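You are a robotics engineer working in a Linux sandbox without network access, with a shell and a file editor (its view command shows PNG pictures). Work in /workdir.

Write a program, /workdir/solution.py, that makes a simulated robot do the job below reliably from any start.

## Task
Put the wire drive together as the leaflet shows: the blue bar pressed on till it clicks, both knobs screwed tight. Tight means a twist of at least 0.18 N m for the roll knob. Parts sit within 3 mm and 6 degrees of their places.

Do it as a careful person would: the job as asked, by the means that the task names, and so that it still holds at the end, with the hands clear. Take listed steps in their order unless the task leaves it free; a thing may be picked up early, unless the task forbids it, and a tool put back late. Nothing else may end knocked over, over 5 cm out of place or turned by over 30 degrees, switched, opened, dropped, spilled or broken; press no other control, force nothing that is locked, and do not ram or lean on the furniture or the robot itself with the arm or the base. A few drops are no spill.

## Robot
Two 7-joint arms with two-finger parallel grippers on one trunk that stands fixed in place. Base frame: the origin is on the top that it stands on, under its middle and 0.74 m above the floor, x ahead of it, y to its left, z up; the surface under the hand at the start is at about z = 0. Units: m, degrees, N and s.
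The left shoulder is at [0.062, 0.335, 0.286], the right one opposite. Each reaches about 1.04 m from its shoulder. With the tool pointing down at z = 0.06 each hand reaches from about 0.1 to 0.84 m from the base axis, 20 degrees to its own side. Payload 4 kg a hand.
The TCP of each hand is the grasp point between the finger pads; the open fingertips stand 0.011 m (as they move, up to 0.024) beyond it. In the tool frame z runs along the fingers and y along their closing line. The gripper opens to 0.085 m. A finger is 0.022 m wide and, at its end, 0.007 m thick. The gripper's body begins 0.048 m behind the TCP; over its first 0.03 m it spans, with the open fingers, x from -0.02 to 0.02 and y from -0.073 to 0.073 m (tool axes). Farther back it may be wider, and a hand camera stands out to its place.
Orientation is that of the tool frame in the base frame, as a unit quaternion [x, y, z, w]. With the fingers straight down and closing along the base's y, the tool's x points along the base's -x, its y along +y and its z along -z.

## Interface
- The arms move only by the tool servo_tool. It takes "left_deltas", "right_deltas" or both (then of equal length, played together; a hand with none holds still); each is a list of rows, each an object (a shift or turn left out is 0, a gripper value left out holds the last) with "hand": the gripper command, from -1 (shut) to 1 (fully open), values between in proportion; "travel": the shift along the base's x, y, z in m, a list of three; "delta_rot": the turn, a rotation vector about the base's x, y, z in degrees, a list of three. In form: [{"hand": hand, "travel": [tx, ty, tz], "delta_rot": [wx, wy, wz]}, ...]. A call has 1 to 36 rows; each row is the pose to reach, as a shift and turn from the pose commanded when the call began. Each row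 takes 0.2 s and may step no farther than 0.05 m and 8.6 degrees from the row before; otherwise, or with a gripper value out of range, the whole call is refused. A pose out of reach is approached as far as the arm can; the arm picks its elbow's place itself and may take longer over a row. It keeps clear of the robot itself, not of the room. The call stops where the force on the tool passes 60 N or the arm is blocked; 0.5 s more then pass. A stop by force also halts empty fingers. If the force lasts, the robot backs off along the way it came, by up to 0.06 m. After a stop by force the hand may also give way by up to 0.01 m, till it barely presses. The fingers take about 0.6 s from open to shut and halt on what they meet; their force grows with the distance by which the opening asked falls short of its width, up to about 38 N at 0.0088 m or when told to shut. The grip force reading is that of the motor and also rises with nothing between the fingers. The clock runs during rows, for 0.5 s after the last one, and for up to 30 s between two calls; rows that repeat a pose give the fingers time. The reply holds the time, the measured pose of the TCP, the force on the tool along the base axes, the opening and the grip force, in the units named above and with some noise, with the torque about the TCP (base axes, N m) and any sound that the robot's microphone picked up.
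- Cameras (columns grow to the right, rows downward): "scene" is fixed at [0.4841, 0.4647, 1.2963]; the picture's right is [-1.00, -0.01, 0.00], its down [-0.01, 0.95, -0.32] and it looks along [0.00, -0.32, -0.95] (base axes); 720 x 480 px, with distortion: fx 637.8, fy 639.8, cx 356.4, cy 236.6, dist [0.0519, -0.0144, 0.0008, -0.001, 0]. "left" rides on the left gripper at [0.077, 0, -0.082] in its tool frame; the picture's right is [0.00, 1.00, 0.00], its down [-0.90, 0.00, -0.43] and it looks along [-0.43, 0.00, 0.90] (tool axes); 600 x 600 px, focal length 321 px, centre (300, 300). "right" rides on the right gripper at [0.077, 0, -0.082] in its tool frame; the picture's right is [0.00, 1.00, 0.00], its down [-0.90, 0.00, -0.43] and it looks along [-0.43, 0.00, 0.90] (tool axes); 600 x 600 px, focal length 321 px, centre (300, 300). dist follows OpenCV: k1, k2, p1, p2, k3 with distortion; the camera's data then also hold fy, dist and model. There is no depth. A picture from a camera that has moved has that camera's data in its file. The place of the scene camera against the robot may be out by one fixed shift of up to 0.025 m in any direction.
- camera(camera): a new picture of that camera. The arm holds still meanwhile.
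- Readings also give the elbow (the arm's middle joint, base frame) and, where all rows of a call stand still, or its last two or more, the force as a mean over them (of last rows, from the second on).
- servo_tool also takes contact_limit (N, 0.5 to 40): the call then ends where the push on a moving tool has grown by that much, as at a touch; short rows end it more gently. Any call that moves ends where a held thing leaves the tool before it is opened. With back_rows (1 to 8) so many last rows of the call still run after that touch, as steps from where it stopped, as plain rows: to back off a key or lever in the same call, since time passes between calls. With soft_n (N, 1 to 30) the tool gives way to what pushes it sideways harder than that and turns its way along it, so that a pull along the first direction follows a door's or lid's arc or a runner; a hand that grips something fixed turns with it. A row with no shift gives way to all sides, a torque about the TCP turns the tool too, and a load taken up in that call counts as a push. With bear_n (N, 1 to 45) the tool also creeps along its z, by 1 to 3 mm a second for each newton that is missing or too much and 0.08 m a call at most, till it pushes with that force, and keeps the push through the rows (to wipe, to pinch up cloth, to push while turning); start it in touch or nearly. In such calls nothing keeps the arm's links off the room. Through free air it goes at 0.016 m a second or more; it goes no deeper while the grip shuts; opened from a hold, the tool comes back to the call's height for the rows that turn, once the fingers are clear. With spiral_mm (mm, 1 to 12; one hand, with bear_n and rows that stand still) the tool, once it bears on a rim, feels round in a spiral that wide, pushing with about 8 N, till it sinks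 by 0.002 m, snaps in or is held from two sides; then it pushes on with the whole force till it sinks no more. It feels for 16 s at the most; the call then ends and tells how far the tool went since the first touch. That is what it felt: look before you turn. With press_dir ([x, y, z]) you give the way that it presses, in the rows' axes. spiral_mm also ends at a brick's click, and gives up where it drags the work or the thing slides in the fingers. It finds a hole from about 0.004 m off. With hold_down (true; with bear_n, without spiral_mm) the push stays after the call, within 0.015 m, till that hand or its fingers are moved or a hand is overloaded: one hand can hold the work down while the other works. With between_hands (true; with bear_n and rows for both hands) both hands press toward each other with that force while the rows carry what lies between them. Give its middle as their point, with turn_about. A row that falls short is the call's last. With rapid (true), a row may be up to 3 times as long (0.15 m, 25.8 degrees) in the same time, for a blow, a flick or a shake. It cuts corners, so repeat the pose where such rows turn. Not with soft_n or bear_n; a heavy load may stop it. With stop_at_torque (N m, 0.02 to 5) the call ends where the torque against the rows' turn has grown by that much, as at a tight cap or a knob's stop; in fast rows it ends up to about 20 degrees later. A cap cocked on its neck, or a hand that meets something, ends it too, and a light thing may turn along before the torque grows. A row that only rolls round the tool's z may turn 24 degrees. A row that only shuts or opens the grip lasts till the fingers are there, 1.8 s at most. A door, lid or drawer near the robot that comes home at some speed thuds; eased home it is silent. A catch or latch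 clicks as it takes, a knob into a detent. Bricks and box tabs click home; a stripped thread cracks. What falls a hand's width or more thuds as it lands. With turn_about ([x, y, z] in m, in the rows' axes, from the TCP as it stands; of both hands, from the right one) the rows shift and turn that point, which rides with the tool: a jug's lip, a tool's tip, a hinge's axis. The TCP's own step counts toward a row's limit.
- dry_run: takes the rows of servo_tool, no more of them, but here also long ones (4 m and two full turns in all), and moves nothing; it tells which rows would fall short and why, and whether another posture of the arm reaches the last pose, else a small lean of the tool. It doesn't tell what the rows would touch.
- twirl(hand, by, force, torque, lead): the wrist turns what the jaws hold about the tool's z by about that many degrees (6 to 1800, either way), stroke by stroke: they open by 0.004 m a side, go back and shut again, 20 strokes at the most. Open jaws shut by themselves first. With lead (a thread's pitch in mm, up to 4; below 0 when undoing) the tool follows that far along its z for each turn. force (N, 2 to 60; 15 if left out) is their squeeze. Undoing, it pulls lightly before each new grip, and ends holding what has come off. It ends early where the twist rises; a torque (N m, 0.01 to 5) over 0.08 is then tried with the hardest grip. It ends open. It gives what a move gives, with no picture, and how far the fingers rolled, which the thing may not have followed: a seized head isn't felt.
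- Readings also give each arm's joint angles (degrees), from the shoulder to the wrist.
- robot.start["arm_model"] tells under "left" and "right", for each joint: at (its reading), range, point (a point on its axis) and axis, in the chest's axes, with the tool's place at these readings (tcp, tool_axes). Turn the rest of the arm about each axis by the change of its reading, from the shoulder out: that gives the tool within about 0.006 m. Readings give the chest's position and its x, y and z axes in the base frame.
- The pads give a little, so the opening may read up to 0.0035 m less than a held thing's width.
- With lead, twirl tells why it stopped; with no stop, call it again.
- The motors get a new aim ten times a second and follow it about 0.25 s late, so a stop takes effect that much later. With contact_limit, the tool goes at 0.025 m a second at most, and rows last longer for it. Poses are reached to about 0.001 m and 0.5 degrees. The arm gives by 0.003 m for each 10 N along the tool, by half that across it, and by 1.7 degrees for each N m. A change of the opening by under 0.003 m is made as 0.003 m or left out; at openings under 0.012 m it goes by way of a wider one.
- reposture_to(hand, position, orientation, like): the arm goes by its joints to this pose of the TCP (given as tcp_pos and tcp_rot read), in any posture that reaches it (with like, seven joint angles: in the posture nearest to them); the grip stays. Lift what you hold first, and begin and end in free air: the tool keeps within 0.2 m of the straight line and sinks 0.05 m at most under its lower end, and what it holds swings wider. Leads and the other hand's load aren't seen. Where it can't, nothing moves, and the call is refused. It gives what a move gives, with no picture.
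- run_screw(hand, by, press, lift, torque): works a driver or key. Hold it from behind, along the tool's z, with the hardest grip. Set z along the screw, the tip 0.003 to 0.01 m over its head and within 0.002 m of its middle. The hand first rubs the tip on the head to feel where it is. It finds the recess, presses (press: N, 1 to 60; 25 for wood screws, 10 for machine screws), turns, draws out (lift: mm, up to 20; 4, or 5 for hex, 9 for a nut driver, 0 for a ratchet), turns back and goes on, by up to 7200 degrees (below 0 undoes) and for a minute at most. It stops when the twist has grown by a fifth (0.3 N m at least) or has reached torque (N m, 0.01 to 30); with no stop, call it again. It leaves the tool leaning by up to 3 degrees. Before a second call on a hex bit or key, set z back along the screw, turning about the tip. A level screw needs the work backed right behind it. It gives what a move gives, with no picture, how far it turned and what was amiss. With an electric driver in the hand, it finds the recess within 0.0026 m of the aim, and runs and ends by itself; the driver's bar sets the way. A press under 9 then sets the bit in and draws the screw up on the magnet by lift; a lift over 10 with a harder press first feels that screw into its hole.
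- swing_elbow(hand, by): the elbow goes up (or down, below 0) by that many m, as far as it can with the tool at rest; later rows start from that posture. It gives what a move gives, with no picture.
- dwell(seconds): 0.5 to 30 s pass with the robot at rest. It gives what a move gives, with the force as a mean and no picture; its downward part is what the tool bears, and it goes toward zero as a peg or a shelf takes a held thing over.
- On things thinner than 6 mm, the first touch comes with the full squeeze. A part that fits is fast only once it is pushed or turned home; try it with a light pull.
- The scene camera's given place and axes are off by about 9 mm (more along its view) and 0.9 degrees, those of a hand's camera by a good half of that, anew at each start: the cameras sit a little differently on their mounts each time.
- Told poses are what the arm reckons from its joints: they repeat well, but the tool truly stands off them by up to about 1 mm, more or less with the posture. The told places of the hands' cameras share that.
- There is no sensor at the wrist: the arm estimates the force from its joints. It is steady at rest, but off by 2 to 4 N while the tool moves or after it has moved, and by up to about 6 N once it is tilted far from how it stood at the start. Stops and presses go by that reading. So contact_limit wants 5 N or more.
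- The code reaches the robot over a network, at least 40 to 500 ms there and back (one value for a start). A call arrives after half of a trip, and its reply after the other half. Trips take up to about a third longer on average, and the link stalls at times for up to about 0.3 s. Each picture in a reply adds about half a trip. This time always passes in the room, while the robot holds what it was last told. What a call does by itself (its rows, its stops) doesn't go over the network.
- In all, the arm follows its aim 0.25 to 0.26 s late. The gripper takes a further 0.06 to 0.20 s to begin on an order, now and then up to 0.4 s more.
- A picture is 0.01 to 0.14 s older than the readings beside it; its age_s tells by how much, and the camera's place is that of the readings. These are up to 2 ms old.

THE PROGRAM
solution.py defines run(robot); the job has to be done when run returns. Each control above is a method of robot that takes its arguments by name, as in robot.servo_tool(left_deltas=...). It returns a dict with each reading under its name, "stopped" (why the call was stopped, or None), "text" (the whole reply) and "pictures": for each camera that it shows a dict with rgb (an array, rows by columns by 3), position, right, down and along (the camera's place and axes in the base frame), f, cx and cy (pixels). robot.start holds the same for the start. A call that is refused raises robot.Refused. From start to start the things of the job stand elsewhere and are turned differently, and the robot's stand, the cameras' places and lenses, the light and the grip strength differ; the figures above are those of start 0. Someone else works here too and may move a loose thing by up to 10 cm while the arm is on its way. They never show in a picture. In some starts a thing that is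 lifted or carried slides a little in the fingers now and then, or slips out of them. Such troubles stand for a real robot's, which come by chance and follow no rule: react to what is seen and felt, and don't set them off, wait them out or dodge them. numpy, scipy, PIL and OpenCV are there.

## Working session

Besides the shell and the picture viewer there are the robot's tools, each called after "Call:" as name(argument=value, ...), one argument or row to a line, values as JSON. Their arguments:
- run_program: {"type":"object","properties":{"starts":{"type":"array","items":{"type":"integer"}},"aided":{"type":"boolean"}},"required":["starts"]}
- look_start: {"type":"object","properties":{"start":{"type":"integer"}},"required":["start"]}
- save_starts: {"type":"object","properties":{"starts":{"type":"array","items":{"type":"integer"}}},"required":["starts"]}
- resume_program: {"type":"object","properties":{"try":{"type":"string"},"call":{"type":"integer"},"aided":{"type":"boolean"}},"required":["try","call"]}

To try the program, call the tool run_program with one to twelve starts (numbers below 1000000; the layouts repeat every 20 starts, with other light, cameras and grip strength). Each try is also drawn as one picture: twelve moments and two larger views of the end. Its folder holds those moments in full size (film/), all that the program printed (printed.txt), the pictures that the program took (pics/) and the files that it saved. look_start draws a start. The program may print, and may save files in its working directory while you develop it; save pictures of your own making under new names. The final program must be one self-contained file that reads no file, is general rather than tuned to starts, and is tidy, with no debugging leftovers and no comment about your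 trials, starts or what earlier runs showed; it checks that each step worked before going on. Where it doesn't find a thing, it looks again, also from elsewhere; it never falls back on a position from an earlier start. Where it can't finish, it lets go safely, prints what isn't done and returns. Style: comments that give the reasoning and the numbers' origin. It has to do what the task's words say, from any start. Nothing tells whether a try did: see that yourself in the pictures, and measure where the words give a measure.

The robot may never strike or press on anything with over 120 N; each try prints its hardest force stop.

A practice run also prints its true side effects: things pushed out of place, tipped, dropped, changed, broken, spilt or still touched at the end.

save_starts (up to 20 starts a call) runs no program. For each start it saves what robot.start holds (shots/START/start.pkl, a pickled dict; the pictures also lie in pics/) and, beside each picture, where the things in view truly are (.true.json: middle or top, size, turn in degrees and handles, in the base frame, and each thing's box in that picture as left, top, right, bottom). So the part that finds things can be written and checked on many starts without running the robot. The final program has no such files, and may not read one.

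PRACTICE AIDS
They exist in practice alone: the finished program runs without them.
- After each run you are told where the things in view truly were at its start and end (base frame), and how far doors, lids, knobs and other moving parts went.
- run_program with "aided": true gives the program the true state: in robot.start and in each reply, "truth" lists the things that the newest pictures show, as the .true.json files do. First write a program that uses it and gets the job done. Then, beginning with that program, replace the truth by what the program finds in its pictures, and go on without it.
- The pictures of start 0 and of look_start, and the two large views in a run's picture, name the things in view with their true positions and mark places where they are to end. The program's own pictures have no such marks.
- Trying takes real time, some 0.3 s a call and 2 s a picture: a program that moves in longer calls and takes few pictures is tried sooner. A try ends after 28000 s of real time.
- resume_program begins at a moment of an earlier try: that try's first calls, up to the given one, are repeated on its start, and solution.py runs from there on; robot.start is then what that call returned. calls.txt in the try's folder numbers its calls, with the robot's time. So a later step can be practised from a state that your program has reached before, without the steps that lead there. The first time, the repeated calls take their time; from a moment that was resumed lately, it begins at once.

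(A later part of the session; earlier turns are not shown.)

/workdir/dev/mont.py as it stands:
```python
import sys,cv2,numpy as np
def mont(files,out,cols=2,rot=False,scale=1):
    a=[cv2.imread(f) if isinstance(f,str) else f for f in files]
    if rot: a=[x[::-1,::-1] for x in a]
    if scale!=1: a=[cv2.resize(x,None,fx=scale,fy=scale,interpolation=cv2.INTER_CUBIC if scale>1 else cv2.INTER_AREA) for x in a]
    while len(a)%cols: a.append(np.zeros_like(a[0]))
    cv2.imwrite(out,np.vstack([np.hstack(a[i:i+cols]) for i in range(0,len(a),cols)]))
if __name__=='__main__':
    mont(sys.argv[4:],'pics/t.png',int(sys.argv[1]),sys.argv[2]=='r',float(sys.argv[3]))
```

```bash
cd /workdir; cat runs/012_start0/printed.txt | sed -E "s/\{'name': 'roll knob', 'centre': \[0.705[^}]*\}, //; s/'name': 'roll knob', //; s/'size.{22}//" | cut -c1-200 | head -20
```

```text
start 380.0 [563.3  18.3 119.4] F [-0.3, -0.1, 0.9] T [0.1, 0.04, -0.07] w 39.1 0.2 []
[{'centre': [0.564, 0.019, 0.088], 1], 'yaw': -169.0, 'tilt': 0, 'foot_top_z': [0.073, 0.104]}]
back 385.2 [563.4  17.9 117.2] F [-0.2, 0.4, -0.2] T [0.08, 0.14, 0.02] w 39.1 0.1 []
shut 386.8 [563.6  18.2 117.3] F [0.3, 1.0, 0.0] T [0.15, 0.13, -0.01] w 26.8 37.4 []
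[{'centre': [0.564, 0.019, 0.088], 1], 'yaw': -169.0, 'tilt': 0, 'foot_top_z': [0.073, 0.104]}]
4 [0.13, 0.14, 0.13, 0.13] 0.13 [{'centre': [0.564, 0.019, 0.088], 1], 'yaw': -173.0, 'tilt': 0, 'foot_top_z': [0.073, 0.104]}]
8 [0.13, 0.08, 0.07, 0.12] 0.1 [{'centre': [0.564, 0.019, 0.088], 1], 'yaw': -177.0, 'tilt': 0, 'foot_top_z': [0.073, 0.104]}]
12 [0.01, -0.08, 0.22, 0.09] 0.06 [{'centre': [0.564, 0.019, 0.088], 1], 'yaw': 179.0, 'tilt': 0, 'foot_top_z': [0.073, 0.104]}]
16 [0.29, 0.13, 0.03, 0.07] 0.13 [{'centre': [0.564, 0.019, 0.088], 1], 'yaw': 176.0, 'tilt': 0, 'foot_top_z': [0.073, 0.104]}]
20 [-0.07, -0.04, 0.01, -0.21] -0.08 [{'centre': [0.564, 0.019, 0.088], 1], 'yaw': 172.0, 'tilt': 0, 'foot_top_z': [0.073, 0.104]}]
28 [-0.06, 0.12, -0.1, 0.07] 0.01 [{'centre': [0.564, 0.019, 0.088], 1], 'yaw': 172.0, 'tilt': 0, 'foot_top_z': [0.073, 0.104]}]
36 [0.24, 0.2, 0.14, 0.04] 0.16 [{'centre': [0.564, 0.019, 0.088], 1], 'yaw': 171.0, 'tilt': 0, 'foot_top_z': [0.073, 0.104]}]
48 [0.08, -0.16, -0.14, 0.17] -0.01 [{'centre': [0.564, 0.019, 0.088], 1], 'yaw': 168.0, 'tilt': 0, 'foot_top_z': [0.073, 0.104]}]
60 [0.12, 0.09, -0.04, 0.01] 0.04 [{'centre': [0.564, 0.019, 0.088], 1], 'yaw': 168.0, 'tilt': 0, 'foot_top_z': [0.073, 0.104]}]
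90 [0.21, 0.19, 0.14, 0.16] 0.18 [{'centre': [0.564, 0.019, 0.088], 1], 'yaw': 167.0, 'tilt': 0, 'foot_top_z': [0.073, 0.104]}]
open 474.6 [563.9  18.4 116.9] F [0.2, 0.4, -0.8] T [0.02, 0.24, 0.0] w 40.4 0.1 []
[0.0, 0.01, 0.02, 0.01, 0.02, 0.02] time_s: 495.7
left_tcp_pos: [0.5639, 0.0184, 0.1168]
left_tcp_rot: [-0.501, 0.866, 0.001, 0.0]
left_wrist_force: [0.1, 0.4, -0.9]
```

```bash
cd /workdir; python3 - <<'E'
import pickle,json,numpy as np
np.set_printoptions(precision=0,suppress=True,linewidth=200)
for i in range(20):
    s=pickle.load(open(f'shots/{i}/start.pkl','rb'))
    T={}
    for c in ['scene','left','right']:
        j=json.load(open(f'shots/{i}/pics/000_{c}.true.json'))
        j=j if isinstance(j,list) else j.get('things',j)
        for t in j: T[(t['name'],tuple(t['centre']))]=t
    print(i,'L',np.array(s['left_tcp_pos'])*1e3,'R',np.array(s['right_tcp_pos'])*1e3, [(np.array(t['centre'][:2])*1e3,t['yaw']) for t in T.values() if t['name']=='leaflet'],len(T))
    o=[]
    for t in T.values():
        if t['name']=='leaflet': continue
        p=np.array(t['centre'][:2])*1e3; dl=np.hypot(*(p-[60,335])); dr=np.hypot(*(p-[60,-335]))
        main=dr if i in(4,5) else dl; oth=dl if i in (4,5) else dr
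        if main>715: o.append(f"{t['name'].split()[-1]}{p}{main:.0f}/{oth:.0f}")
    print('     far:',' '.join(o))
E
python3 dev/mont.py 4 n 0.7 $(for i in 1 2 4 6 8 13 17 19; do echo shots/$i/pics/000_left.png shots/$i/pics/000_right.png; done)
```

```text
0 L [363.  97. 363.] R [ 466. -279.  349.] [(array([ 592., -310.]), 173.0)] 9
     far: guide[ 643. -129.]745/618 knob[ 705. -105.]781/685
1 L [442. 128. 289.] R [ 427. -172.  350.] [(array([ 611., -256.]), 171.0)] 9
     far: roll[693. -54.]743/693 guide[792.  -8.]808/802
2 L [412. 203. 338.] R [ 432. -158.  359.] [(array([ 454., -271.]), -178.0)] 9
     far: 
3 L [341. 159. 370.] R [ 424. -179.  378.] [(array([ 536., -309.]), 172.0)] 9
     far: roll[769. -16.]791/777
4 L [422. 183. 275.] R [ 419. -190.  317.] [(array([491., 166.]), -46.0)] 9
     far: 
5 L [428. 169. 328.] R [ 472. -270.  310.] [(array([492., 155.]), -47.0)] 9
     far: 
6 L [439. 136. 342.] R [ 466. -280.  330.] [(array([ 444., -315.]), 177.0)] 9
     far: guide[ 619. -114.]717/601
7 L [418. 191. 322.] R [ 494. -227.  305.] [(array([ 570., -302.]), -173.0)] 9
     far: knob[ 654. -101.]737/638
8 L [417. 194. 272.] R [ 440. -134.  280.] [(array([ 527., -265.]), -180.0)] 9
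     far: roll[735. -27.]766/742 guide[685. -44.]731/689
9 L [406. 217. 333.] R [ 491. -235.  288.] [(array([ 446., -308.]), 173.0)] 9
     far: knob[876. -20.]890/875
10 L [398. 230. 301.] R [ 424. -178.  318.] [(array([ 565., -221.]), -173.0)] 9
     far: roll[764.  59.]756/807 knob[731. -22.]760/740 knob[672. -59.]728/671
11 L [414. 201. 303.] R [ 434. -154.  355.] [(array([ 548., -290.]), 167.0)] 9
     far: roll[753. -30.]783/757 roll[831.  88.]810/879 knob[ 682. -109.]764/662
12 L [425. 176. 374.] R [ 431. -161.  318.] [(array([ 465., -267.]), 176.0)] 9
     far: roll[667. -66.]727/664 roll[738. -49.]779/736 knob[ 738. -216.]874/688
13 L [406. 216. 325.] R [ 436. -144.  276.] [(array([ 612., -246.]), -171.0)] 9
     far: guide[744.  19.]753/770
14 L [411. 207. 358.] R [ 426. -172.  316.] [(array([ 628., -315.]), -173.0)] 9
     far: guide[736.  25.]744/766
15 L [417. 194. 324.] R [ 421. -186.  366.] [(array([ 563., -274.]), -176.0)] 9
     far: roll[742. 103.]720/811 roll[702.  -6.]727/721 guide[689. -61.]743/686 knob[ 739. -109.]811/716
16 L [404. 220. 349.] R [ 438. -140.  352.] [(array([ 528., -251.]), 173.0)] 9
     far: roll[813. -88.]864/792 knob[744.  47.]742/783
17 L [433. 155. 349.] R [ 408. -212.  359.] [(array([ 469., -299.]), 178.0)] 9
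     far: knob[ 695. -114.]778/672
18 L [483. 319. 276.] R [368. -81. 349.] [(array([ 463., -267.]), 174.0)] 9
     far: roll[764.  92.]745/823 roll[759. 150.]723/851 guide[679. -63.]736/676 knob[720.  34.]725/756
19 L [410. 209. 296.] R [ 434. -153.  329.] [(array([ 526., -222.]), -172.0)] 9
     far: roll[757.  -2.]774/772
```

View /workdir/pics/t.png

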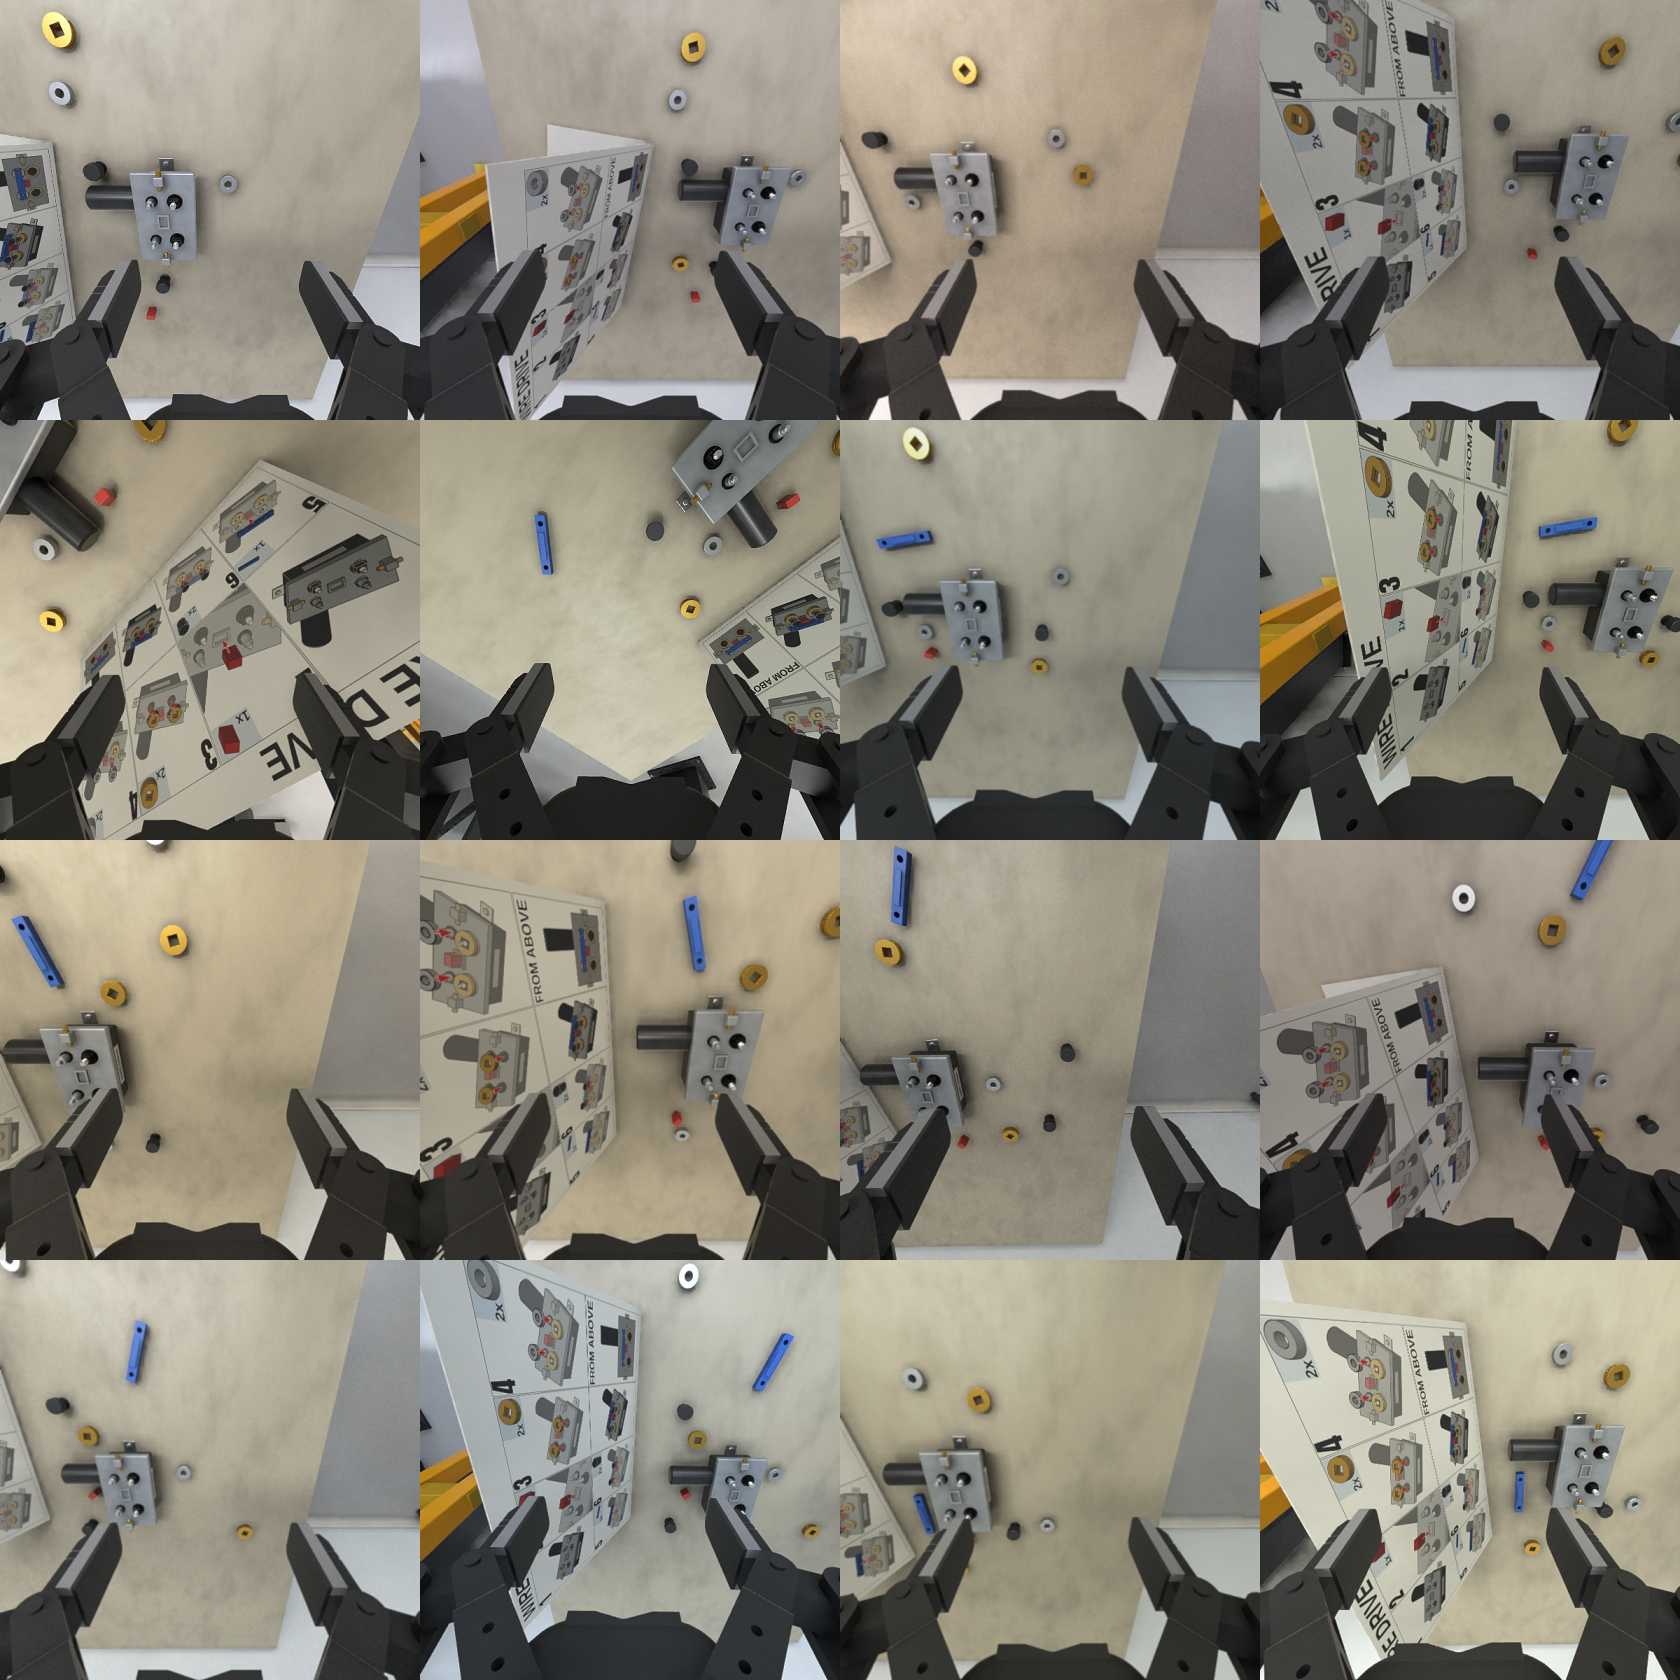

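```bash
cd /workdir; python3 - <<'E'
import pickle,json,numpy as np
s=pickle.load(open('shots/0/start.pkl','rb'))
print(s['arm_model']['left']['range'], s['arm_model']['right']['range'])
z=set()
for i in range(20):
    s=pickle.load(open(f'shots/{i}/start.pkl','rb'))
    for c in ['scene','left','right']:
        for t in json.load(open(f'shots/{i}/pics/000_{c}.true.json')): z.add((t['name'],tuple(t['foot_top_z']),tuple(t['size'])))
    print(i,s['left_joint angles'],s['right_joint angles'],s['chest position'],s['left_tcp_rot'],s['right_tcp_rot'])
print(z)
E
ls runs/010_start0/pics | head; cat runs/010_start0/pics/$(ls runs/010_start0/pics | grep json | head -1)
cat > solution.py <<'E'
import numpy as np,pickle
from scipy.spatial.transform import Rotation as Rot
def run(robot):
    last=robot.start; log=[]
    def both(goal,w=1):
        nonlocal last
        d={h:np.array(goal[h])-last[h+'_tcp_pos'] for h in goal}
        n=int(max(np.ceil(np.linalg.norm(v)/0.045) for v in d.values()))+1
        last=robot.servo_tool(**{h+'_deltas':[{'travel':list(v*min(k/n,1)),'hand':w} for k in range(1,n+3)] for h,v in d.items()})
        print(last['stopped'],last['left_tcp_pos'],last['right_tcp_pos'],last['left_joint angles'],last['right_joint angles'])
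    both({h:[*last[h+'_tcp_pos'][:2],0.39] for h in('left','right')})
    for x in(0.58,0.44,0.30):
        both({'left':[x,0.17,0.39],'right':[x,-0.17,0.39]})
        for h in('left','right'):
            c=robot.camera(camera=h)['pictures'][h]; c['hand']=h; c['state']={k:v for k,v in last.items() if k!='pictures'}; log.append(c)
    for h in('left','right'):
        r=robot.swing_elbow(hand=h,by=0.2); print(r['time_s'],r[h+'_joint angles'],r[h+'_elbow'],r[h+'_tcp_pos'],r['stopped'])
    pickle.dump(log,open('log.pkl','wb'))
E
```

```text
[[-175.0, 175.0], [-126.0, 126.0], [-175.0, 175.0], [2.0, 145.0], [-175.0, 175.0], [-117.0, 117.0], [-175.0, 175.0]] [[-175.0, 175.0], [-126.0, 126.0], [-175.0, 175.0], [2.0, 145.0], [-175.0, 175.0], [-117.0, 117.0], [-175.0, 175.0]]
145_left.json
145_left.png
148_left.json
148_left.png
153_left.json
153_left.png
155_left.json
155_left.png
158_left.json
158_left.png
{"position": [0.3664, 0.0296, 0.1245], "right": [-0.0025, -1.0, -0.0001], "down": [-0.9028, 0.0022, 0.4302], "along": [-0.4302, 0.0011, -0.9028], "f": 320.8, "cx": 300.0, "cy": 300.0, "age_s": 0.03}Traceback (most recent call last):
  File "<stdin>", line 8, in <module>
TypeError: string indices must be integers, not 'str'
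```

Call:
run_program(
  starts=[0,1,2,3,4,5,6,7,8,9],
)

```text
start 0: the program ran to its end; ended at 13 s after 12 calls; force stops 0; side effects: none; picture: runs/013_start0/film.png
truly, at the start (base frame, m): drive roll middle [0.586, -0.111, 0.006], turned 59.0 degrees; pressure roll middle [0.393, 0.044, 0.006], turned -6.0 degrees; drive roll middle [0.267, 0.137, 0.006], turned 83.0 degrees; pressure roll middle [0.36, 0.1, 0.006], turned -108.0 degrees; wire guide middle [0.643, -0.129, 0.013], turned -128.0 degrees; roll knob middle [0.705, -0.105, 0.016], turned -89.0 degrees; roll knob middle [0.291, 0.031, 0.016], turned -168.0 degrees; keeper bar middle [0.38, -0.04, 0.008], turned 81.0 degrees; leaflet middle [0.592, -0.31, 0.133], turned 173.0 degrees
truly, at the end (base frame, m): drive roll middle [0.586, -0.111, 0.006], turned 59.0 degrees; pressure roll middle [0.393, 0.044, 0.006], turned -6.0 degrees; drive roll middle [0.267, 0.137, 0.006], turned 83.0 degrees; pressure roll middle [0.36, 0.1, 0.006], turned -108.0 degrees; wire guide middle [0.643, -0.129, 0.013], turned -128.0 degrees; roll knob middle [0.705, -0.105, 0.016], turned -89.0 degrees; roll knob middle [0.291, 0.031, 0.016], turned -168.0 degrees; keeper bar middle [0.38, -0.04, 0.008], turned 81.0 degrees; leaflet middle [0.592, -0.31, 0.133], turned 173.0 degrees
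None [0.3631, 0.097, 0.3901] [0.466, -0.2791, 0.3902] [24.8, 10.0, -15.5, 80.6, 2.6, 89.7, 140.0] [-38.3, 32.8, -84.6, 74.9, 33.4, 99.7, 141.2]
None [0.58, 0.1698, 0.3898] [0.5806, -0.17, 0.3904] [12.6, 34.7, -11.0, 43.5, 6.3, 102.1, 159.7] [-3.3, 45.3, -68.8, 42.2, 45.1, 110.3, 141.5]
None [0.4399, 0.1701, 0.3908] [0.4398, -0.1699, 0.3897] [12.1, 14.1, -14.4, 75.3, 3.4, 90.9, 154.1] [-21.8, 31.2, -80.7, 74.5, 31.3, 98.4, 127.9]
None [0.2999, 0.1699, 0.3889] [0.3003, -0.17, 0.3897] [14.0, -3.3, -17.9, 94.4, -1.0, 88.6, 148.3] [-48.5, 19.4, -106.4, 93.3, 18.8, 92.3, 122.0]
11.0 [14.0, -3.3, -17.9, 94.4, -1.0, 88.6, 148.3] [0.036, 0.3418, 0.7059] [0.3001, 0.1699, 0.3889] None
12.5 [-59.6, 10.9, -105.2, 93.2, 10.7, 89.7, 134.1] [0.0859, -0.3999, 0.7] [0.3003, -0.1705, 0.3904] None

start 1: the program ran to its end; ended at 12 s after 12 calls; force stops 0; side effects: none; picture: runs/013_start1/film.png
truly, at the start (base frame, m): drive roll middle [0.693, -0.054, 0.006], turned -162.0 degrees; pressure roll middle [0.35, -0.093, 0.006], turned 158.0 degrees; drive roll middle [0.278, -0.075, 0.006], turned 16.0 degrees; pressure roll middle [0.485, 0.152, 0.006], turned -42.0 degrees; wire guide middle [0.792, -0.008, 0.013], turned 88.0 degrees; roll knob middle [0.701, 0.027, 0.016], turned -88.0 degrees; roll knob middle [0.461, -0.063, 0.016], turned 86.0 degrees; keeper bar middle [0.176, 0.058, 0.008], turned 126.0 degrees; leaflet middle [0.611, -0.256, 0.133], turned 171.0 degrees
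truly, at the end (base frame, m): drive roll middle [0.693, -0.054, 0.006], turned -162.0 degrees; pressure roll middle [0.35, -0.093, 0.006], turned 158.0 degrees; drive roll middle [0.278, -0.075, 0.006], turned 16.0 degrees; pressure roll middle [0.485, 0.152, 0.006], turned -42.0 degrees; wire guide middle [0.792, -0.008, 0.013], turned 88.0 degrees; roll knob middle [0.701, 0.027, 0.016], turned -88.0 degrees; roll knob middle [0.461, -0.063, 0.016], turned 86.0 degrees; keeper bar middle [0.176, 0.058, 0.008], turned 126.0 degrees; leaflet middle [0.611, -0.256, 0.133], turned 171.0 degrees
None [0.4416, 0.1279, 0.3898] [0.4263, -0.1719, 0.3901] [2.5, 20.2, -39.0, 71.0, 12.6, 92.9, 141.0] [-9.6, 16.4, -45.8, 77.0, 11.7, 91.3, 145.3]
None [0.5795, 0.1706, 0.3896] [0.5797, -0.1701, 0.3895] [4.2, 37.5, -34.6, 43.1, 20.9, 103.8, 152.3] [2.6, 38.4, -39.9, 43.0, 24.3, 104.3, 150.5]
None [0.4403, 0.1696, 0.3899] [0.4409, -0.1701, 0.39] [-4.8, 17.3, -39.5, 74.7, 10.9, 91.7, 146.9] [-8.3, 18.5, -45.4, 74.6, 13.1, 92.1, 144.9]
None [0.2998, 0.17, 0.3903] [0.2996, -0.1697, 0.39] [-10.2, -3.4, -40.0, 93.6, -2.2, 89.0, 150.3] [-16.5, -3.7, -45.6, 93.6, -2.6, 88.9, 151.0]
11.1 [-10.2, -3.4, -40.0, 93.6, -2.1, 89.0, 150.3] [0.0299, 0.3319, 0.706] [0.3, 0.1699, 0.3903] None
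12.1 [-16.5, -3.6, -45.6, 93.6, -2.6, 88.9, 150.9] [0.028, -0.328, 0.7052] [0.2999, -0.1698, 0.39] None

start 2: the program ran to its end; ended at 14 s after 12 calls; force stops 0; side effects: none; picture: runs/013_start2/film.png
truly, at the start (base frame, m): drive roll middle [0.453, 0.261, 0.006], turned 3.0 degrees; pressure roll middle [0.387, 0.21, 0.006], turned 148.0 degrees; drive roll middle [0.283, 0.066, 0.006], turned 130.0 degrees; pressure roll middle [0.508, -0.076, 0.006], turned 44.0 degrees; wire guide middle [0.671, -0.016, 0.013], turned -108.0 degrees; roll knob middle [0.614, 0.039, 0.016], turned 156.0 degrees; roll knob middle [0.387, -0.105, 0.016], turned -101.0 degrees; keeper bar middle [0.175, -0.089, 0.008], turned -80.0 degrees; leaflet middle [0.454, -0.271, 0.133], turned -178.0 degrees
truly, at the end (base frame, m): drive roll middle [0.453, 0.261, 0.006], turned 3.0 degrees; pressure roll middle [0.387, 0.21, 0.006], turned 148.0 degrees; drive roll middle [0.283, 0.066, 0.006], turned 130.0 degrees; pressure roll middle [0.508, -0.076, 0.006], turned 44.0 degrees; wire guide middle [0.671, -0.016, 0.013], turned -108.0 degrees; roll knob middle [0.614, 0.039, 0.016], turned 156.0 degrees; roll knob middle [0.387, -0.105, 0.016], turned -101.0 degrees; keeper bar middle [0.175, -0.089, 0.008], turned -80.0 degrees; leaflet middle [0.454, -0.271, 0.133], turned -178.0 degrees
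None [0.412, 0.2033, 0.39] [0.4319, -0.1584, 0.39] [-11.4, 11.2, -38.8, 81.4, 6.9, 89.8, 153.1] [-7.1, 18.2, -46.2, 75.1, 13.1, 92.0, 142.9]
None [0.5801, 0.17, 0.3899] [0.5799, -0.1696, 0.3896] [4.3, 37.5, -34.5, 42.8, 20.8, 103.9, 152.4] [2.6, 38.5, -40.3, 42.8, 24.6, 104.6, 150.3]
None [0.4396, 0.1701, 0.39] [0.44, -0.1699, 0.39] [-4.8, 17.2, -39.4, 74.8, 10.8, 91.7, 147.0] [-8.6, 18.6, -45.9, 74.6, 13.3, 92.1, 144.7]
None [0.3006, 0.1699, 0.39] [0.3004, -0.1702, 0.3901] [-10.1, -3.3, -39.9, 93.6, -2.1, 88.9, 150.3] [-17.1, -3.6, -46.1, 93.5, -2.6, 89.0, 151.1]
12.7 [-10.1, -3.3, -39.9, 93.7, -2.2, 88.9, 150.3] [0.0309, 0.3319, 0.706] [0.3004, 0.1699, 0.39] None
13.8 [-17.1, -3.6, -46.1, 93.5, -2.6, 89.0, 151.1] [0.0278, -0.3278, 0.705] [0.3005, -0.1703, 0.3901] None

start 3: the program ran to its end; ended at 11 s after 12 calls; force stops 0; side effects: none; picture: runs/013_start3/film.png
truly, at the start (base frame, m): drive roll middle [0.769, -0.016, 0.006], turned -126.0 degrees; pressure roll middle [0.388, -0.121, 0.006], turned -38.0 degrees; drive roll middle [0.418, -0.057, 0.006], turned -139.0 degrees; pressure roll middle [0.665, -0.004, 0.006], turned -24.0 degrees; wire guide middle [0.618, 0.169, 0.013], turned 60.0 degrees; roll knob middle [0.708, 0.087, 0.016], turned 16.0 degrees; roll knob middle [0.54, -0.109, 0.016], turned 33.0 degrees; keeper bar middle [0.268, 0.137, 0.008], turned -10.0 degrees; leaflet middle [0.536, -0.309, 0.133], turned 172.0 degrees
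truly, at the end (base frame, m): drive roll middle [0.769, -0.016, 0.006], turned -126.0 degrees; pressure roll middle [0.388, -0.121, 0.006], turned -38.0 degrees; drive roll middle [0.418, -0.057, 0.006], turned -139.0 degrees; pressure roll middle [0.665, -0.004, 0.006], turned -24.0 degrees; wire guide middle [0.618, 0.169, 0.013], turned 60.0 degrees; roll knob middle [0.708, 0.087, 0.016], turned 16.0 degrees; roll knob middle [0.54, -0.109, 0.016], turned 33.0 degrees; keeper bar middle [0.268, 0.137, 0.008], turned -10.0 degrees; leaflet middle [0.536, -0.309, 0.133], turned 172.0 degrees
None [0.3409, 0.1594, 0.3904] [0.4238, -0.1792, 0.3896] [12.0, 2.6, -20.1, 88.7, 0.9, 88.8, 147.9] [-11.5, 15.7, -46.4, 78.0, 11.3, 91.0, 146.3]
None [0.5802, 0.1692, 0.3889] [0.5799, -0.1698, 0.3903] [10.8, 35.2, -16.1, 43.4, 9.4, 102.2, 158.0] [2.6, 38.5, -40.3, 42.7, 24.6, 104.7, 150.4]
None [0.4398, 0.1702, 0.3905] [0.4398, -0.1704, 0.39] [8.3, 14.6, -19.7, 75.1, 4.9, 91.1, 152.7] [-8.7, 18.5, -45.9, 74.7, 13.2, 92.1, 144.8]
None [0.3001, 0.1701, 0.3902] [0.2998, -0.1701, 0.3901] [9.0, -3.2, -22.5, 94.0, -1.2, 88.9, 148.6] [-17.0, -3.7, -46.0, 93.6, -2.6, 88.9, 151.1]
9.9 [9.0, -3.2, -22.5, 94.0, -1.2, 88.9, 148.6] [0.0348, 0.3399, 0.706] [0.3002, 0.1701, 0.3902] None
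10.8 [-17.0, -3.7, -46.0, 93.6, -2.6, 88.9, 151.1] [0.0281, -0.3281, 0.7048] [0.3, -0.17, 0.3901] None

start 4: the program ran to its end; ended at 10 s after 12 calls; force stops 0; side effects: none; picture: runs/013_start4/film.png
truly, at the start (base frame, m): drive roll middle [0.239, 0.116, 0.006], turned -47.0 degrees; pressure roll middle [0.38, -0.053, 0.006], turned -76.0 degrees; drive roll middle [0.492, -0.076, 0.006], turned -14.0 degrees; pressure roll middle [0.153, -0.104, 0.006], turned -166.0 degrees; wire guide middle [0.316, 0.049, 0.013], turned -52.0 degrees; roll knob middle [0.071, 0.095, 0.016], turned 103.0 degrees; roll knob middle [0.358, -0.152, 0.016], turned 146.0 degrees; keeper bar middle [0.382, -0.333, 0.008], turned -2.0 degrees; leaflet middle [0.491, 0.166, 0.133], turned -46.0 degrees
truly, at the end (base frame, m): drive roll middle [0.239, 0.116, 0.006], turned -47.0 degrees; pressure roll middle [0.38, -0.053, 0.006], turned -76.0 degrees; drive roll middle [0.492, -0.076, 0.006], turned -14.0 degrees; pressure roll middle [0.153, -0.104, 0.006], turned -166.0 degrees; wire guide middle [0.316, 0.049, 0.013], turned -52.0 degrees; roll knob middle [0.071, 0.095, 0.016], turned 103.0 degrees; roll knob middle [0.358, -0.152, 0.016], turned 146.0 degrees; keeper bar middle [0.382, -0.333, 0.008], turned -2.0 degrees; leaflet middle [0.491, 0.166, 0.133], turned -46.0 degrees
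None [0.4212, 0.1838, 0.3901] [0.4187, -0.1898, 0.39] [-8.6, 13.9, -40.6, 78.7, 9.0, 90.6, 149.0] [-20.0, 16.6, -56.8, 79.3, 13.8, 91.2, 144.7]
None [0.5808, 0.1698, 0.3894] [0.5806, -0.1701, 0.3899] [4.0, 37.8, -35.7, 42.8, 21.6, 104.0, 151.9] [0.5, 40.1, -47.9, 42.5, 29.8, 105.8, 148.1]
None [0.4396, 0.1697, 0.3898] [0.4395, -0.1699, 0.3898] [-5.6, 17.4, -40.7, 74.8, 11.3, 91.7, 146.5] [-13.4, 20.7, -54.8, 74.7, 16.8, 92.8, 141.4]
None [0.3003, 0.1699, 0.3899] [0.3002, -0.1698, 0.39] [-11.4, -3.4, -41.1, 93.6, -2.2, 88.9, 150.4] [-27.9, -4.4, -55.2, 93.4, -3.7, 89.0, 152.9]
9.6 [-11.4, -3.4, -41.1, 93.6, -2.2, 88.9, 150.4] [0.03, 0.331, 0.7059] [0.3005, 0.1698, 0.3899] None
10.4 [-27.9, -4.3, -55.2, 93.4, -3.6, 89.0, 152.8] [0.024, -0.3199, 0.7049] [0.3004, -0.1699, 0.3901] None

start 5: the program ran to its end; ended at 12 s after 12 calls; force stops 0; side effects: none; picture: runs/013_start5/film.png
truly, at the start (base frame, m): drive roll middle [0.234, 0.148, 0.006], turned 132.0 degrees; pressure roll middle [0.082, 0.028, 0.006], turned -144.0 degrees; drive roll middle [0.416, -0.18, 0.006], turned 154.0 degrees; pressure roll middle [0.185, -0.099, 0.006], turned -76.0 degrees; wire guide middle [0.319, 0.063, 0.013], turned 173.0 degrees; roll knob middle [0.151, -0.144, 0.016], turned -150.0 degrees; roll knob middle [0.396, -0.098, 0.016], turned -38.0 degrees; keeper bar middle [0.289, -0.314, 0.008], turned -92.0 degrees; leaflet middle [0.492, 0.155, 0.133], turned -47.0 degrees
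truly, at the end (base frame, m): drive roll middle [0.234, 0.148, 0.006], turned 132.0 degrees; pressure roll middle [0.082, 0.028, 0.006], turned -144.0 degrees; drive roll middle [0.416, -0.18, 0.006], turned 154.0 degrees; pressure roll middle [0.185, -0.099, 0.006], turned -76.0 degrees; wire guide middle [0.319, 0.063, 0.013], turned 173.0 degrees; roll knob middle [0.151, -0.144, 0.016], turned -150.0 degrees; roll knob middle [0.396, -0.098, 0.016], turned -38.0 degrees; keeper bar middle [0.289, -0.314, 0.008], turned -92.0 degrees; leaflet middle [0.492, 0.155, 0.133], turned -47.0 degrees
None [0.4274, 0.1695, 0.3899] [0.4715, -0.27, 0.3901] [-5.5, 15.6, -39.9, 76.8, 9.9, 91.1, 146.8] [-34.3, 28.3, -73.3, 73.6, 27.2, 96.7, 146.5]
None [0.5802, 0.1702, 0.3893] [0.5802, -0.1699, 0.3892] [4.1, 37.7, -35.1, 42.9, 21.2, 103.9, 152.1] [-2.2, 43.2, -60.9, 42.5, 39.0, 108.2, 143.7]
None [0.4397, 0.17, 0.3905] [0.4401, -0.1702, 0.3908] [-5.2, 17.3, -40.0, 74.7, 11.1, 91.8, 146.8] [-20.0, 26.9, -71.8, 74.2, 25.6, 96.1, 133.1]
None [0.3003, 0.1699, 0.3899] [0.3003, -0.1699, 0.3894] [-10.8, -3.4, -40.6, 93.6, -2.2, 88.9, 150.3] [-61.2, 10.1, -105.4, 93.3, 9.7, 89.3, 135.4]
10.6 [-10.8, -3.3, -40.6, 93.6, -2.2, 88.9, 150.3] [0.031, 0.331, 0.706] [0.3005, 0.1698, 0.3899] None
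11.6 [-61.2, 10.0, -105.4, 93.3, 9.7, 89.3, 135.4] [0.0808, -0.3949, 0.701] [0.3004, -0.1699, 0.3895] None

start 6: the program ran to its end; ended at 12 s after 12 calls; force stops 0; side effects: none; picture: runs/013_start6/film.png
truly, at the start (base frame, m): drive roll middle [0.655, 0.116, 0.006], turned 1.0 degrees; pressure roll middle [0.57, -0.118, 0.006], turned 176.0 degrees; drive roll middle [0.262, -0.059, 0.006], turned 129.0 degrees; pressure roll middle [0.454, 0.159, 0.006], turned -44.0 degrees; wire guide middle [0.619, -0.114, 0.013], turned 63.0 degrees; roll knob middle [0.566, 0.124, 0.016], turned 12.0 degrees; roll knob middle [0.516, -0.163, 0.016], turned 156.0 degrees; keeper bar middle [0.393, -0.113, 0.008], turned 99.0 degrees; leaflet middle [0.444, -0.315, 0.133], turned 177.0 degrees
truly, at the end (base frame, m): drive roll middle [0.655, 0.116, 0.006], turned 1.0 degrees; pressure roll middle [0.57, -0.118, 0.006], turned 176.0 degrees; drive roll middle [0.262, -0.059, 0.006], turned 129.0 degrees; pressure roll middle [0.454, 0.159, 0.006], turned -44.0 degrees; wire guide middle [0.619, -0.114, 0.013], turned 63.0 degrees; roll knob middle [0.566, 0.124, 0.016], turned 12.0 degrees; roll knob middle [0.516, -0.163, 0.016], turned 156.0 degrees; keeper bar middle [0.393, -0.113, 0.008], turned 99.0 degrees; leaflet middle [0.444, -0.315, 0.133], turned 177.0 degrees
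None [0.4391, 0.1358, 0.3904] [0.4665, -0.2793, 0.3903] [1.7, 19.1, -38.0, 72.1, 11.7, 92.5, 142.4] [-38.0, 31.2, -81.4, 74.7, 31.2, 98.7, 143.2]
None [0.5804, 0.1699, 0.3893] [0.5796, -0.17, 0.3893] [4.6, 37.4, -33.6, 42.8, 20.3, 103.8, 152.6] [-3.2, 44.5, -66.4, 42.7, 43.0, 109.4, 142.0]
None [0.4395, 0.1697, 0.3905] [0.4402, -0.1702, 0.3902] [-4.1, 17.0, -38.4, 74.8, 10.5, 91.7, 147.2] [-21.3, 29.8, -77.8, 74.2, 29.4, 97.7, 129.5]
None [0.3001, 0.1703, 0.3899] [0.2994, -0.1701, 0.39] [-9.1, -3.4, -39.0, 93.7, -2.1, 88.9, 150.2] [-51.6, 17.0, -105.9, 93.3, 16.4, 91.4, 125.4]
9.9 [-9.1, -3.3, -39.0, 93.7, -2.0, 88.9, 150.2] [0.0311, 0.3319, 0.706] [0.3004, 0.1703, 0.3899] None
11.9 [-83.8, 4.5, -119.3, 93.4, 3.9, 88.8, 144.3] [0.048, -0.359, 0.7059] [0.2998, -0.1701, 0.39] None

start 7: the program ran to its end; ended at 10 s after 12 calls; force stops 0; side effects: none; picture: runs/013_start7/film.png
truly, at the start (base frame, m): drive roll middle [0.445, 0.105, 0.006], turned 55.0 degrees; pressure roll middle [0.529, 0.114, 0.006], turned -16.0 degrees; drive roll middle [0.184, -0.058, 0.006], turned -158.0 degrees; pressure roll middle [0.651, -0.04, 0.006], turned 95.0 degrees; wire guide middle [0.637, 0.092, 0.013], turned 39.0 degrees; roll knob middle [0.654, -0.101, 0.016], turned -28.0 degrees; roll knob middle [0.219, 0.012, 0.016], turned -71.0 degrees; keeper bar middle [0.342, -0.05, 0.008], turned -42.0 degrees; leaflet middle [0.57, -0.302, 0.133], turned -173.0 degrees
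truly, at the end (base frame, m): drive roll middle [0.445, 0.105, 0.006], turned 55.0 degrees; pressure roll middle [0.529, 0.114, 0.006], turned -16.0 degrees; drive roll middle [0.184, -0.058, 0.006], turned -158.0 degrees; pressure roll middle [0.651, -0.04, 0.006], turned 95.0 degrees; wire guide middle [0.637, 0.092, 0.013], turned 39.0 degrees; roll knob middle [0.654, -0.101, 0.016], turned -28.0 degrees; roll knob middle [0.219, 0.012, 0.016], turned -71.0 degrees; keeper bar middle [0.342, -0.05, 0.008], turned -42.0 degrees; leaflet middle [0.57, -0.302, 0.133], turned -173.0 degrees
None [0.4181, 0.1908, 0.3898] [0.4935, -0.2267, 0.3901] [-5.7, 11.9, -34.4, 80.0, 6.9, 89.9, 151.9] [-19.5, 27.2, -57.9, 67.9, 22.9, 96.3, 147.3]
None [0.5805, 0.1707, 0.3897] [0.5807, -0.1699, 0.3895] [5.5, 36.7, -30.6, 43.3, 18.4, 103.1, 153.5] [-0.2, 40.9, -51.2, 42.4, 32.1, 106.3, 146.9]
None [0.4402, 0.1702, 0.3905] [0.4401, -0.1702, 0.3901] [-2.1, 16.3, -35.1, 75.0, 9.5, 91.3, 148.3] [-15.2, 21.9, -58.6, 74.4, 18.6, 93.5, 139.7]
None [0.2999, 0.1698, 0.3899] [0.3001, -0.1693, 0.3908] [-5.6, -3.5, -36.0, 93.9, -1.9, 88.7, 149.8] [-36.1, -5.3, -61.8, 93.2, -4.7, 89.3, 154.5]
9.4 [-5.6, -3.5, -36.0, 93.9, -1.9, 88.7, 149.8] [0.0299, 0.3339, 0.706] [0.2999, 0.1698, 0.3899] None
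10.3 [-36.1, -5.2, -61.8, 93.1, -4.6, 89.3, 154.4] [0.019, -0.3112, 0.704] [0.3003, -0.1694, 0.3908] None

start 8: the program ran to its end; ended at 12 s after 12 calls; force stops 0; side effects: none; picture: runs/013_start8/film.png
truly, at the start (base frame, m): drive roll middle [0.414, 0.049, 0.006], turned 150.0 degrees; pressure roll middle [0.735, -0.027, 0.006], turned -14.0 degrees; drive roll middle [0.342, 0.146, 0.006], turned -76.0 degrees; pressure roll middle [0.226, 0.132, 0.006], turned 12.0 degrees; wire guide middle [0.685, -0.044, 0.013], turned 154.0 degrees; roll knob middle [0.72, 0.079, 0.016], turned -143.0 degrees; roll knob middle [0.264, -0.075, 0.016], turned 54.0 degrees; keeper bar middle [0.358, -0.046, 0.008], turned -164.0 degrees; leaflet middle [0.527, -0.265, 0.133], turned -180.0 degrees
truly, at the end (base frame, m): drive roll middle [0.414, 0.049, 0.006], turned 150.0 degrees; pressure roll middle [0.735, -0.027, 0.006], turned -14.0 degrees; drive roll middle [0.342, 0.146, 0.006], turned -76.0 degrees; pressure roll middle [0.226, 0.132, 0.006], turned 12.0 degrees; wire guide middle [0.685, -0.044, 0.013], turned 154.0 degrees; roll knob middle [0.72, 0.079, 0.016], turned -143.0 degrees; roll knob middle [0.264, -0.075, 0.016], turned 54.0 degrees; keeper bar middle [0.358, -0.046, 0.008], turned -164.0 degrees; leaflet middle [0.527, -0.265, 0.133], turned -180.0 degrees
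None [0.4165, 0.1944, 0.3899] [0.4395, -0.1342, 0.3906] [-7.0, 11.9, -35.4, 80.2, 6.8, 90.1, 152.3] [1.3, 19.4, -39.0, 71.9, 12.1, 92.6, 141.8]
None [0.5802, 0.1697, 0.3896] [0.5807, -0.17, 0.3892] [5.4, 37.2, -31.5, 42.7, 19.0, 103.8, 153.2] [4.3, 37.6, -34.5, 42.9, 20.8, 103.8, 152.2]
None [0.4393, 0.17, 0.3903] [0.4394, -0.1698, 0.3905] [-2.7, 16.6, -36.1, 74.8, 9.7, 91.6, 148.0] [-4.8, 17.2, -39.4, 74.8, 10.8, 91.7, 146.9]
None [0.3006, 0.17, 0.3898] [0.3004, -0.1699, 0.3895] [-6.7, -3.2, -36.9, 93.7, -1.9, 88.9, 149.9] [-10.2, -3.4, -39.9, 93.7, -2.2, 88.8, 150.2]
10.8 [-6.7, -3.1, -36.9, 93.7, -1.9, 88.9, 149.9] [0.0331, 0.3329, 0.706] [0.3008, 0.17, 0.3898] None
11.9 [-10.2, -3.3, -39.9, 93.7, -2.2, 88.8, 150.2] [0.0309, -0.3319, 0.706] [0.3005, -0.1699, 0.3895] None

start 9: the program ran to its end; ended at 13 s after 12 calls; force stops 0; side effects: none; picture: runs/013_start9/film.png
truly, at the start (base frame, m): drive roll middle [0.693, 0.01, 0.006], turned 75.0 degrees; pressure roll middle [0.572, -0.1, 0.006], turned 59.0 degrees; drive roll middle [0.372, 0.192, 0.006], turned -68.0 degrees; pressure roll middle [0.429, -0.136, 0.006], turned -72.0 degrees; wire guide middle [0.562, -0.158, 0.013], turned 127.0 degrees; roll knob middle [0.876, -0.02, 0.016], turned 102.0 degrees; roll knob middle [0.328, 0.032, 0.016], turned -150.0 degrees; keeper bar middle [0.206, -0.007, 0.008], turned -24.0 degrees; leaflet middle [0.446, -0.308, 0.133], turned 173.0 degrees
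truly, at the end (base frame, m): drive roll middle [0.693, 0.01, 0.006], turned 75.0 degrees; pressure roll middle [0.572, -0.1, 0.006], turned 59.0 degrees; drive roll middle [0.372, 0.192, 0.006], turned -68.0 degrees; pressure roll middle [0.429, -0.136, 0.006], turned -72.0 degrees; wire guide middle [0.562, -0.158, 0.013], turned 127.0 degrees; roll knob middle [0.876, -0.02, 0.016], turned 102.0 degrees; roll knob middle [0.328, 0.032, 0.016], turned -150.0 degrees; keeper bar middle [0.206, -0.007, 0.008], turned -24.0 degrees; leaflet middle [0.446, -0.308, 0.133], turned 173.0 degrees
None [0.4055, 0.2174, 0.39] [0.4906, -0.2346, 0.3896] [-34.9, 18.0, -72.7, 82.6, 17.2, 91.7, 143.6] [-23.4, 28.7, -64.5, 68.9, 25.9, 97.0, 145.4]
None [0.5801, 0.1698, 0.3899] [0.5796, -0.1699, 0.3896] [-1.5, 42.2, -57.2, 42.4, 36.3, 107.5, 145.0] [-1.4, 41.9, -56.2, 42.6, 35.6, 107.2, 145.2]
None [0.4396, 0.1701, 0.3896] [0.4404, -0.1701, 0.3899] [-18.7, 25.0, -67.4, 74.4, 23.1, 94.9, 135.5] [-18.1, 24.6, -66.1, 74.3, 22.5, 94.7, 136.0]
None [0.3001, 0.17, 0.39] [0.2998, -0.1699, 0.3904] [-48.0, -8.6, -68.6, 93.3, -7.9, 89.8, 159.7] [-45.8, -7.8, -67.5, 93.2, -7.2, 89.7, 158.4]
11.8 [-48.0, -8.5, -68.6, 93.2, -7.9, 89.8, 159.7] [0.0071, 0.286, 0.7011] [0.3001, 0.17, 0.3901] None
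12.9 [-45.8, -7.8, -67.5, 93.2, -7.2, 89.7, 158.4] [0.0089, -0.291, 0.7022] [0.2999, -0.1699, 0.3905] None
```

```bash
cd /workdir; sed -i '/print(last/d; /swing_elbow/d' solution.py; python3 - <<'E'
s=open('/workdir/solution.py').read().replace("    for h in('left','right'):\n    pickle","    pickle")
open('/workdir/solution.py','w').write(s); print(s[-400:])
E
head -c 600 shots/0/pics/000_left.true.json
```

```text
] for h,v in d.items()})
    both({h:[*last[h+'_tcp_pos'][:2],0.39] for h in('left','right')})
    for x in(0.58,0.44,0.30):
        both({'left':[x,0.17,0.39],'right':[x,-0.17,0.39]})
        for h in('left','right'):
            c=robot.camera(camera=h)['pictures'][h]; c['hand']=h; c['state']={k:v for k,v in last.items() if k!='pictures'}; log.append(c)
    pickle.dump(log,open('log.pkl','wb'))

{"time_s": 0.0, "things": [{"name": "drive roll", "centre": [0.586, -0.111, 0.006], "size": [0.036, 0.036, 0.012], "yaw": 59.0, "tilt": 0, "foot_top_z": [0.0, 0.012], "box": [167, 340, 192, 363]}, {"name": "pressure roll", "centre": [0.393, 0.044, 0.006], "size": [0.03, 0.03, 0.012], "yaw": -6.0, "tilt": 0, "foot_top_z": [0.0, 0.012], "box": [256, 225, 279, 248]}, {"name": "drive roll", "centre": [0.267, 0.137, 0.006], "size": [0.036, 0.036, 0.012], "yaw": 83.0, "tilt": 0, "foot_top_z": [0.0, 0.012], "box": [324, 117, 355, 151]}, {"name": "pressure roll", "centre": [0.36, 0.1, 0.006], "size": 
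```

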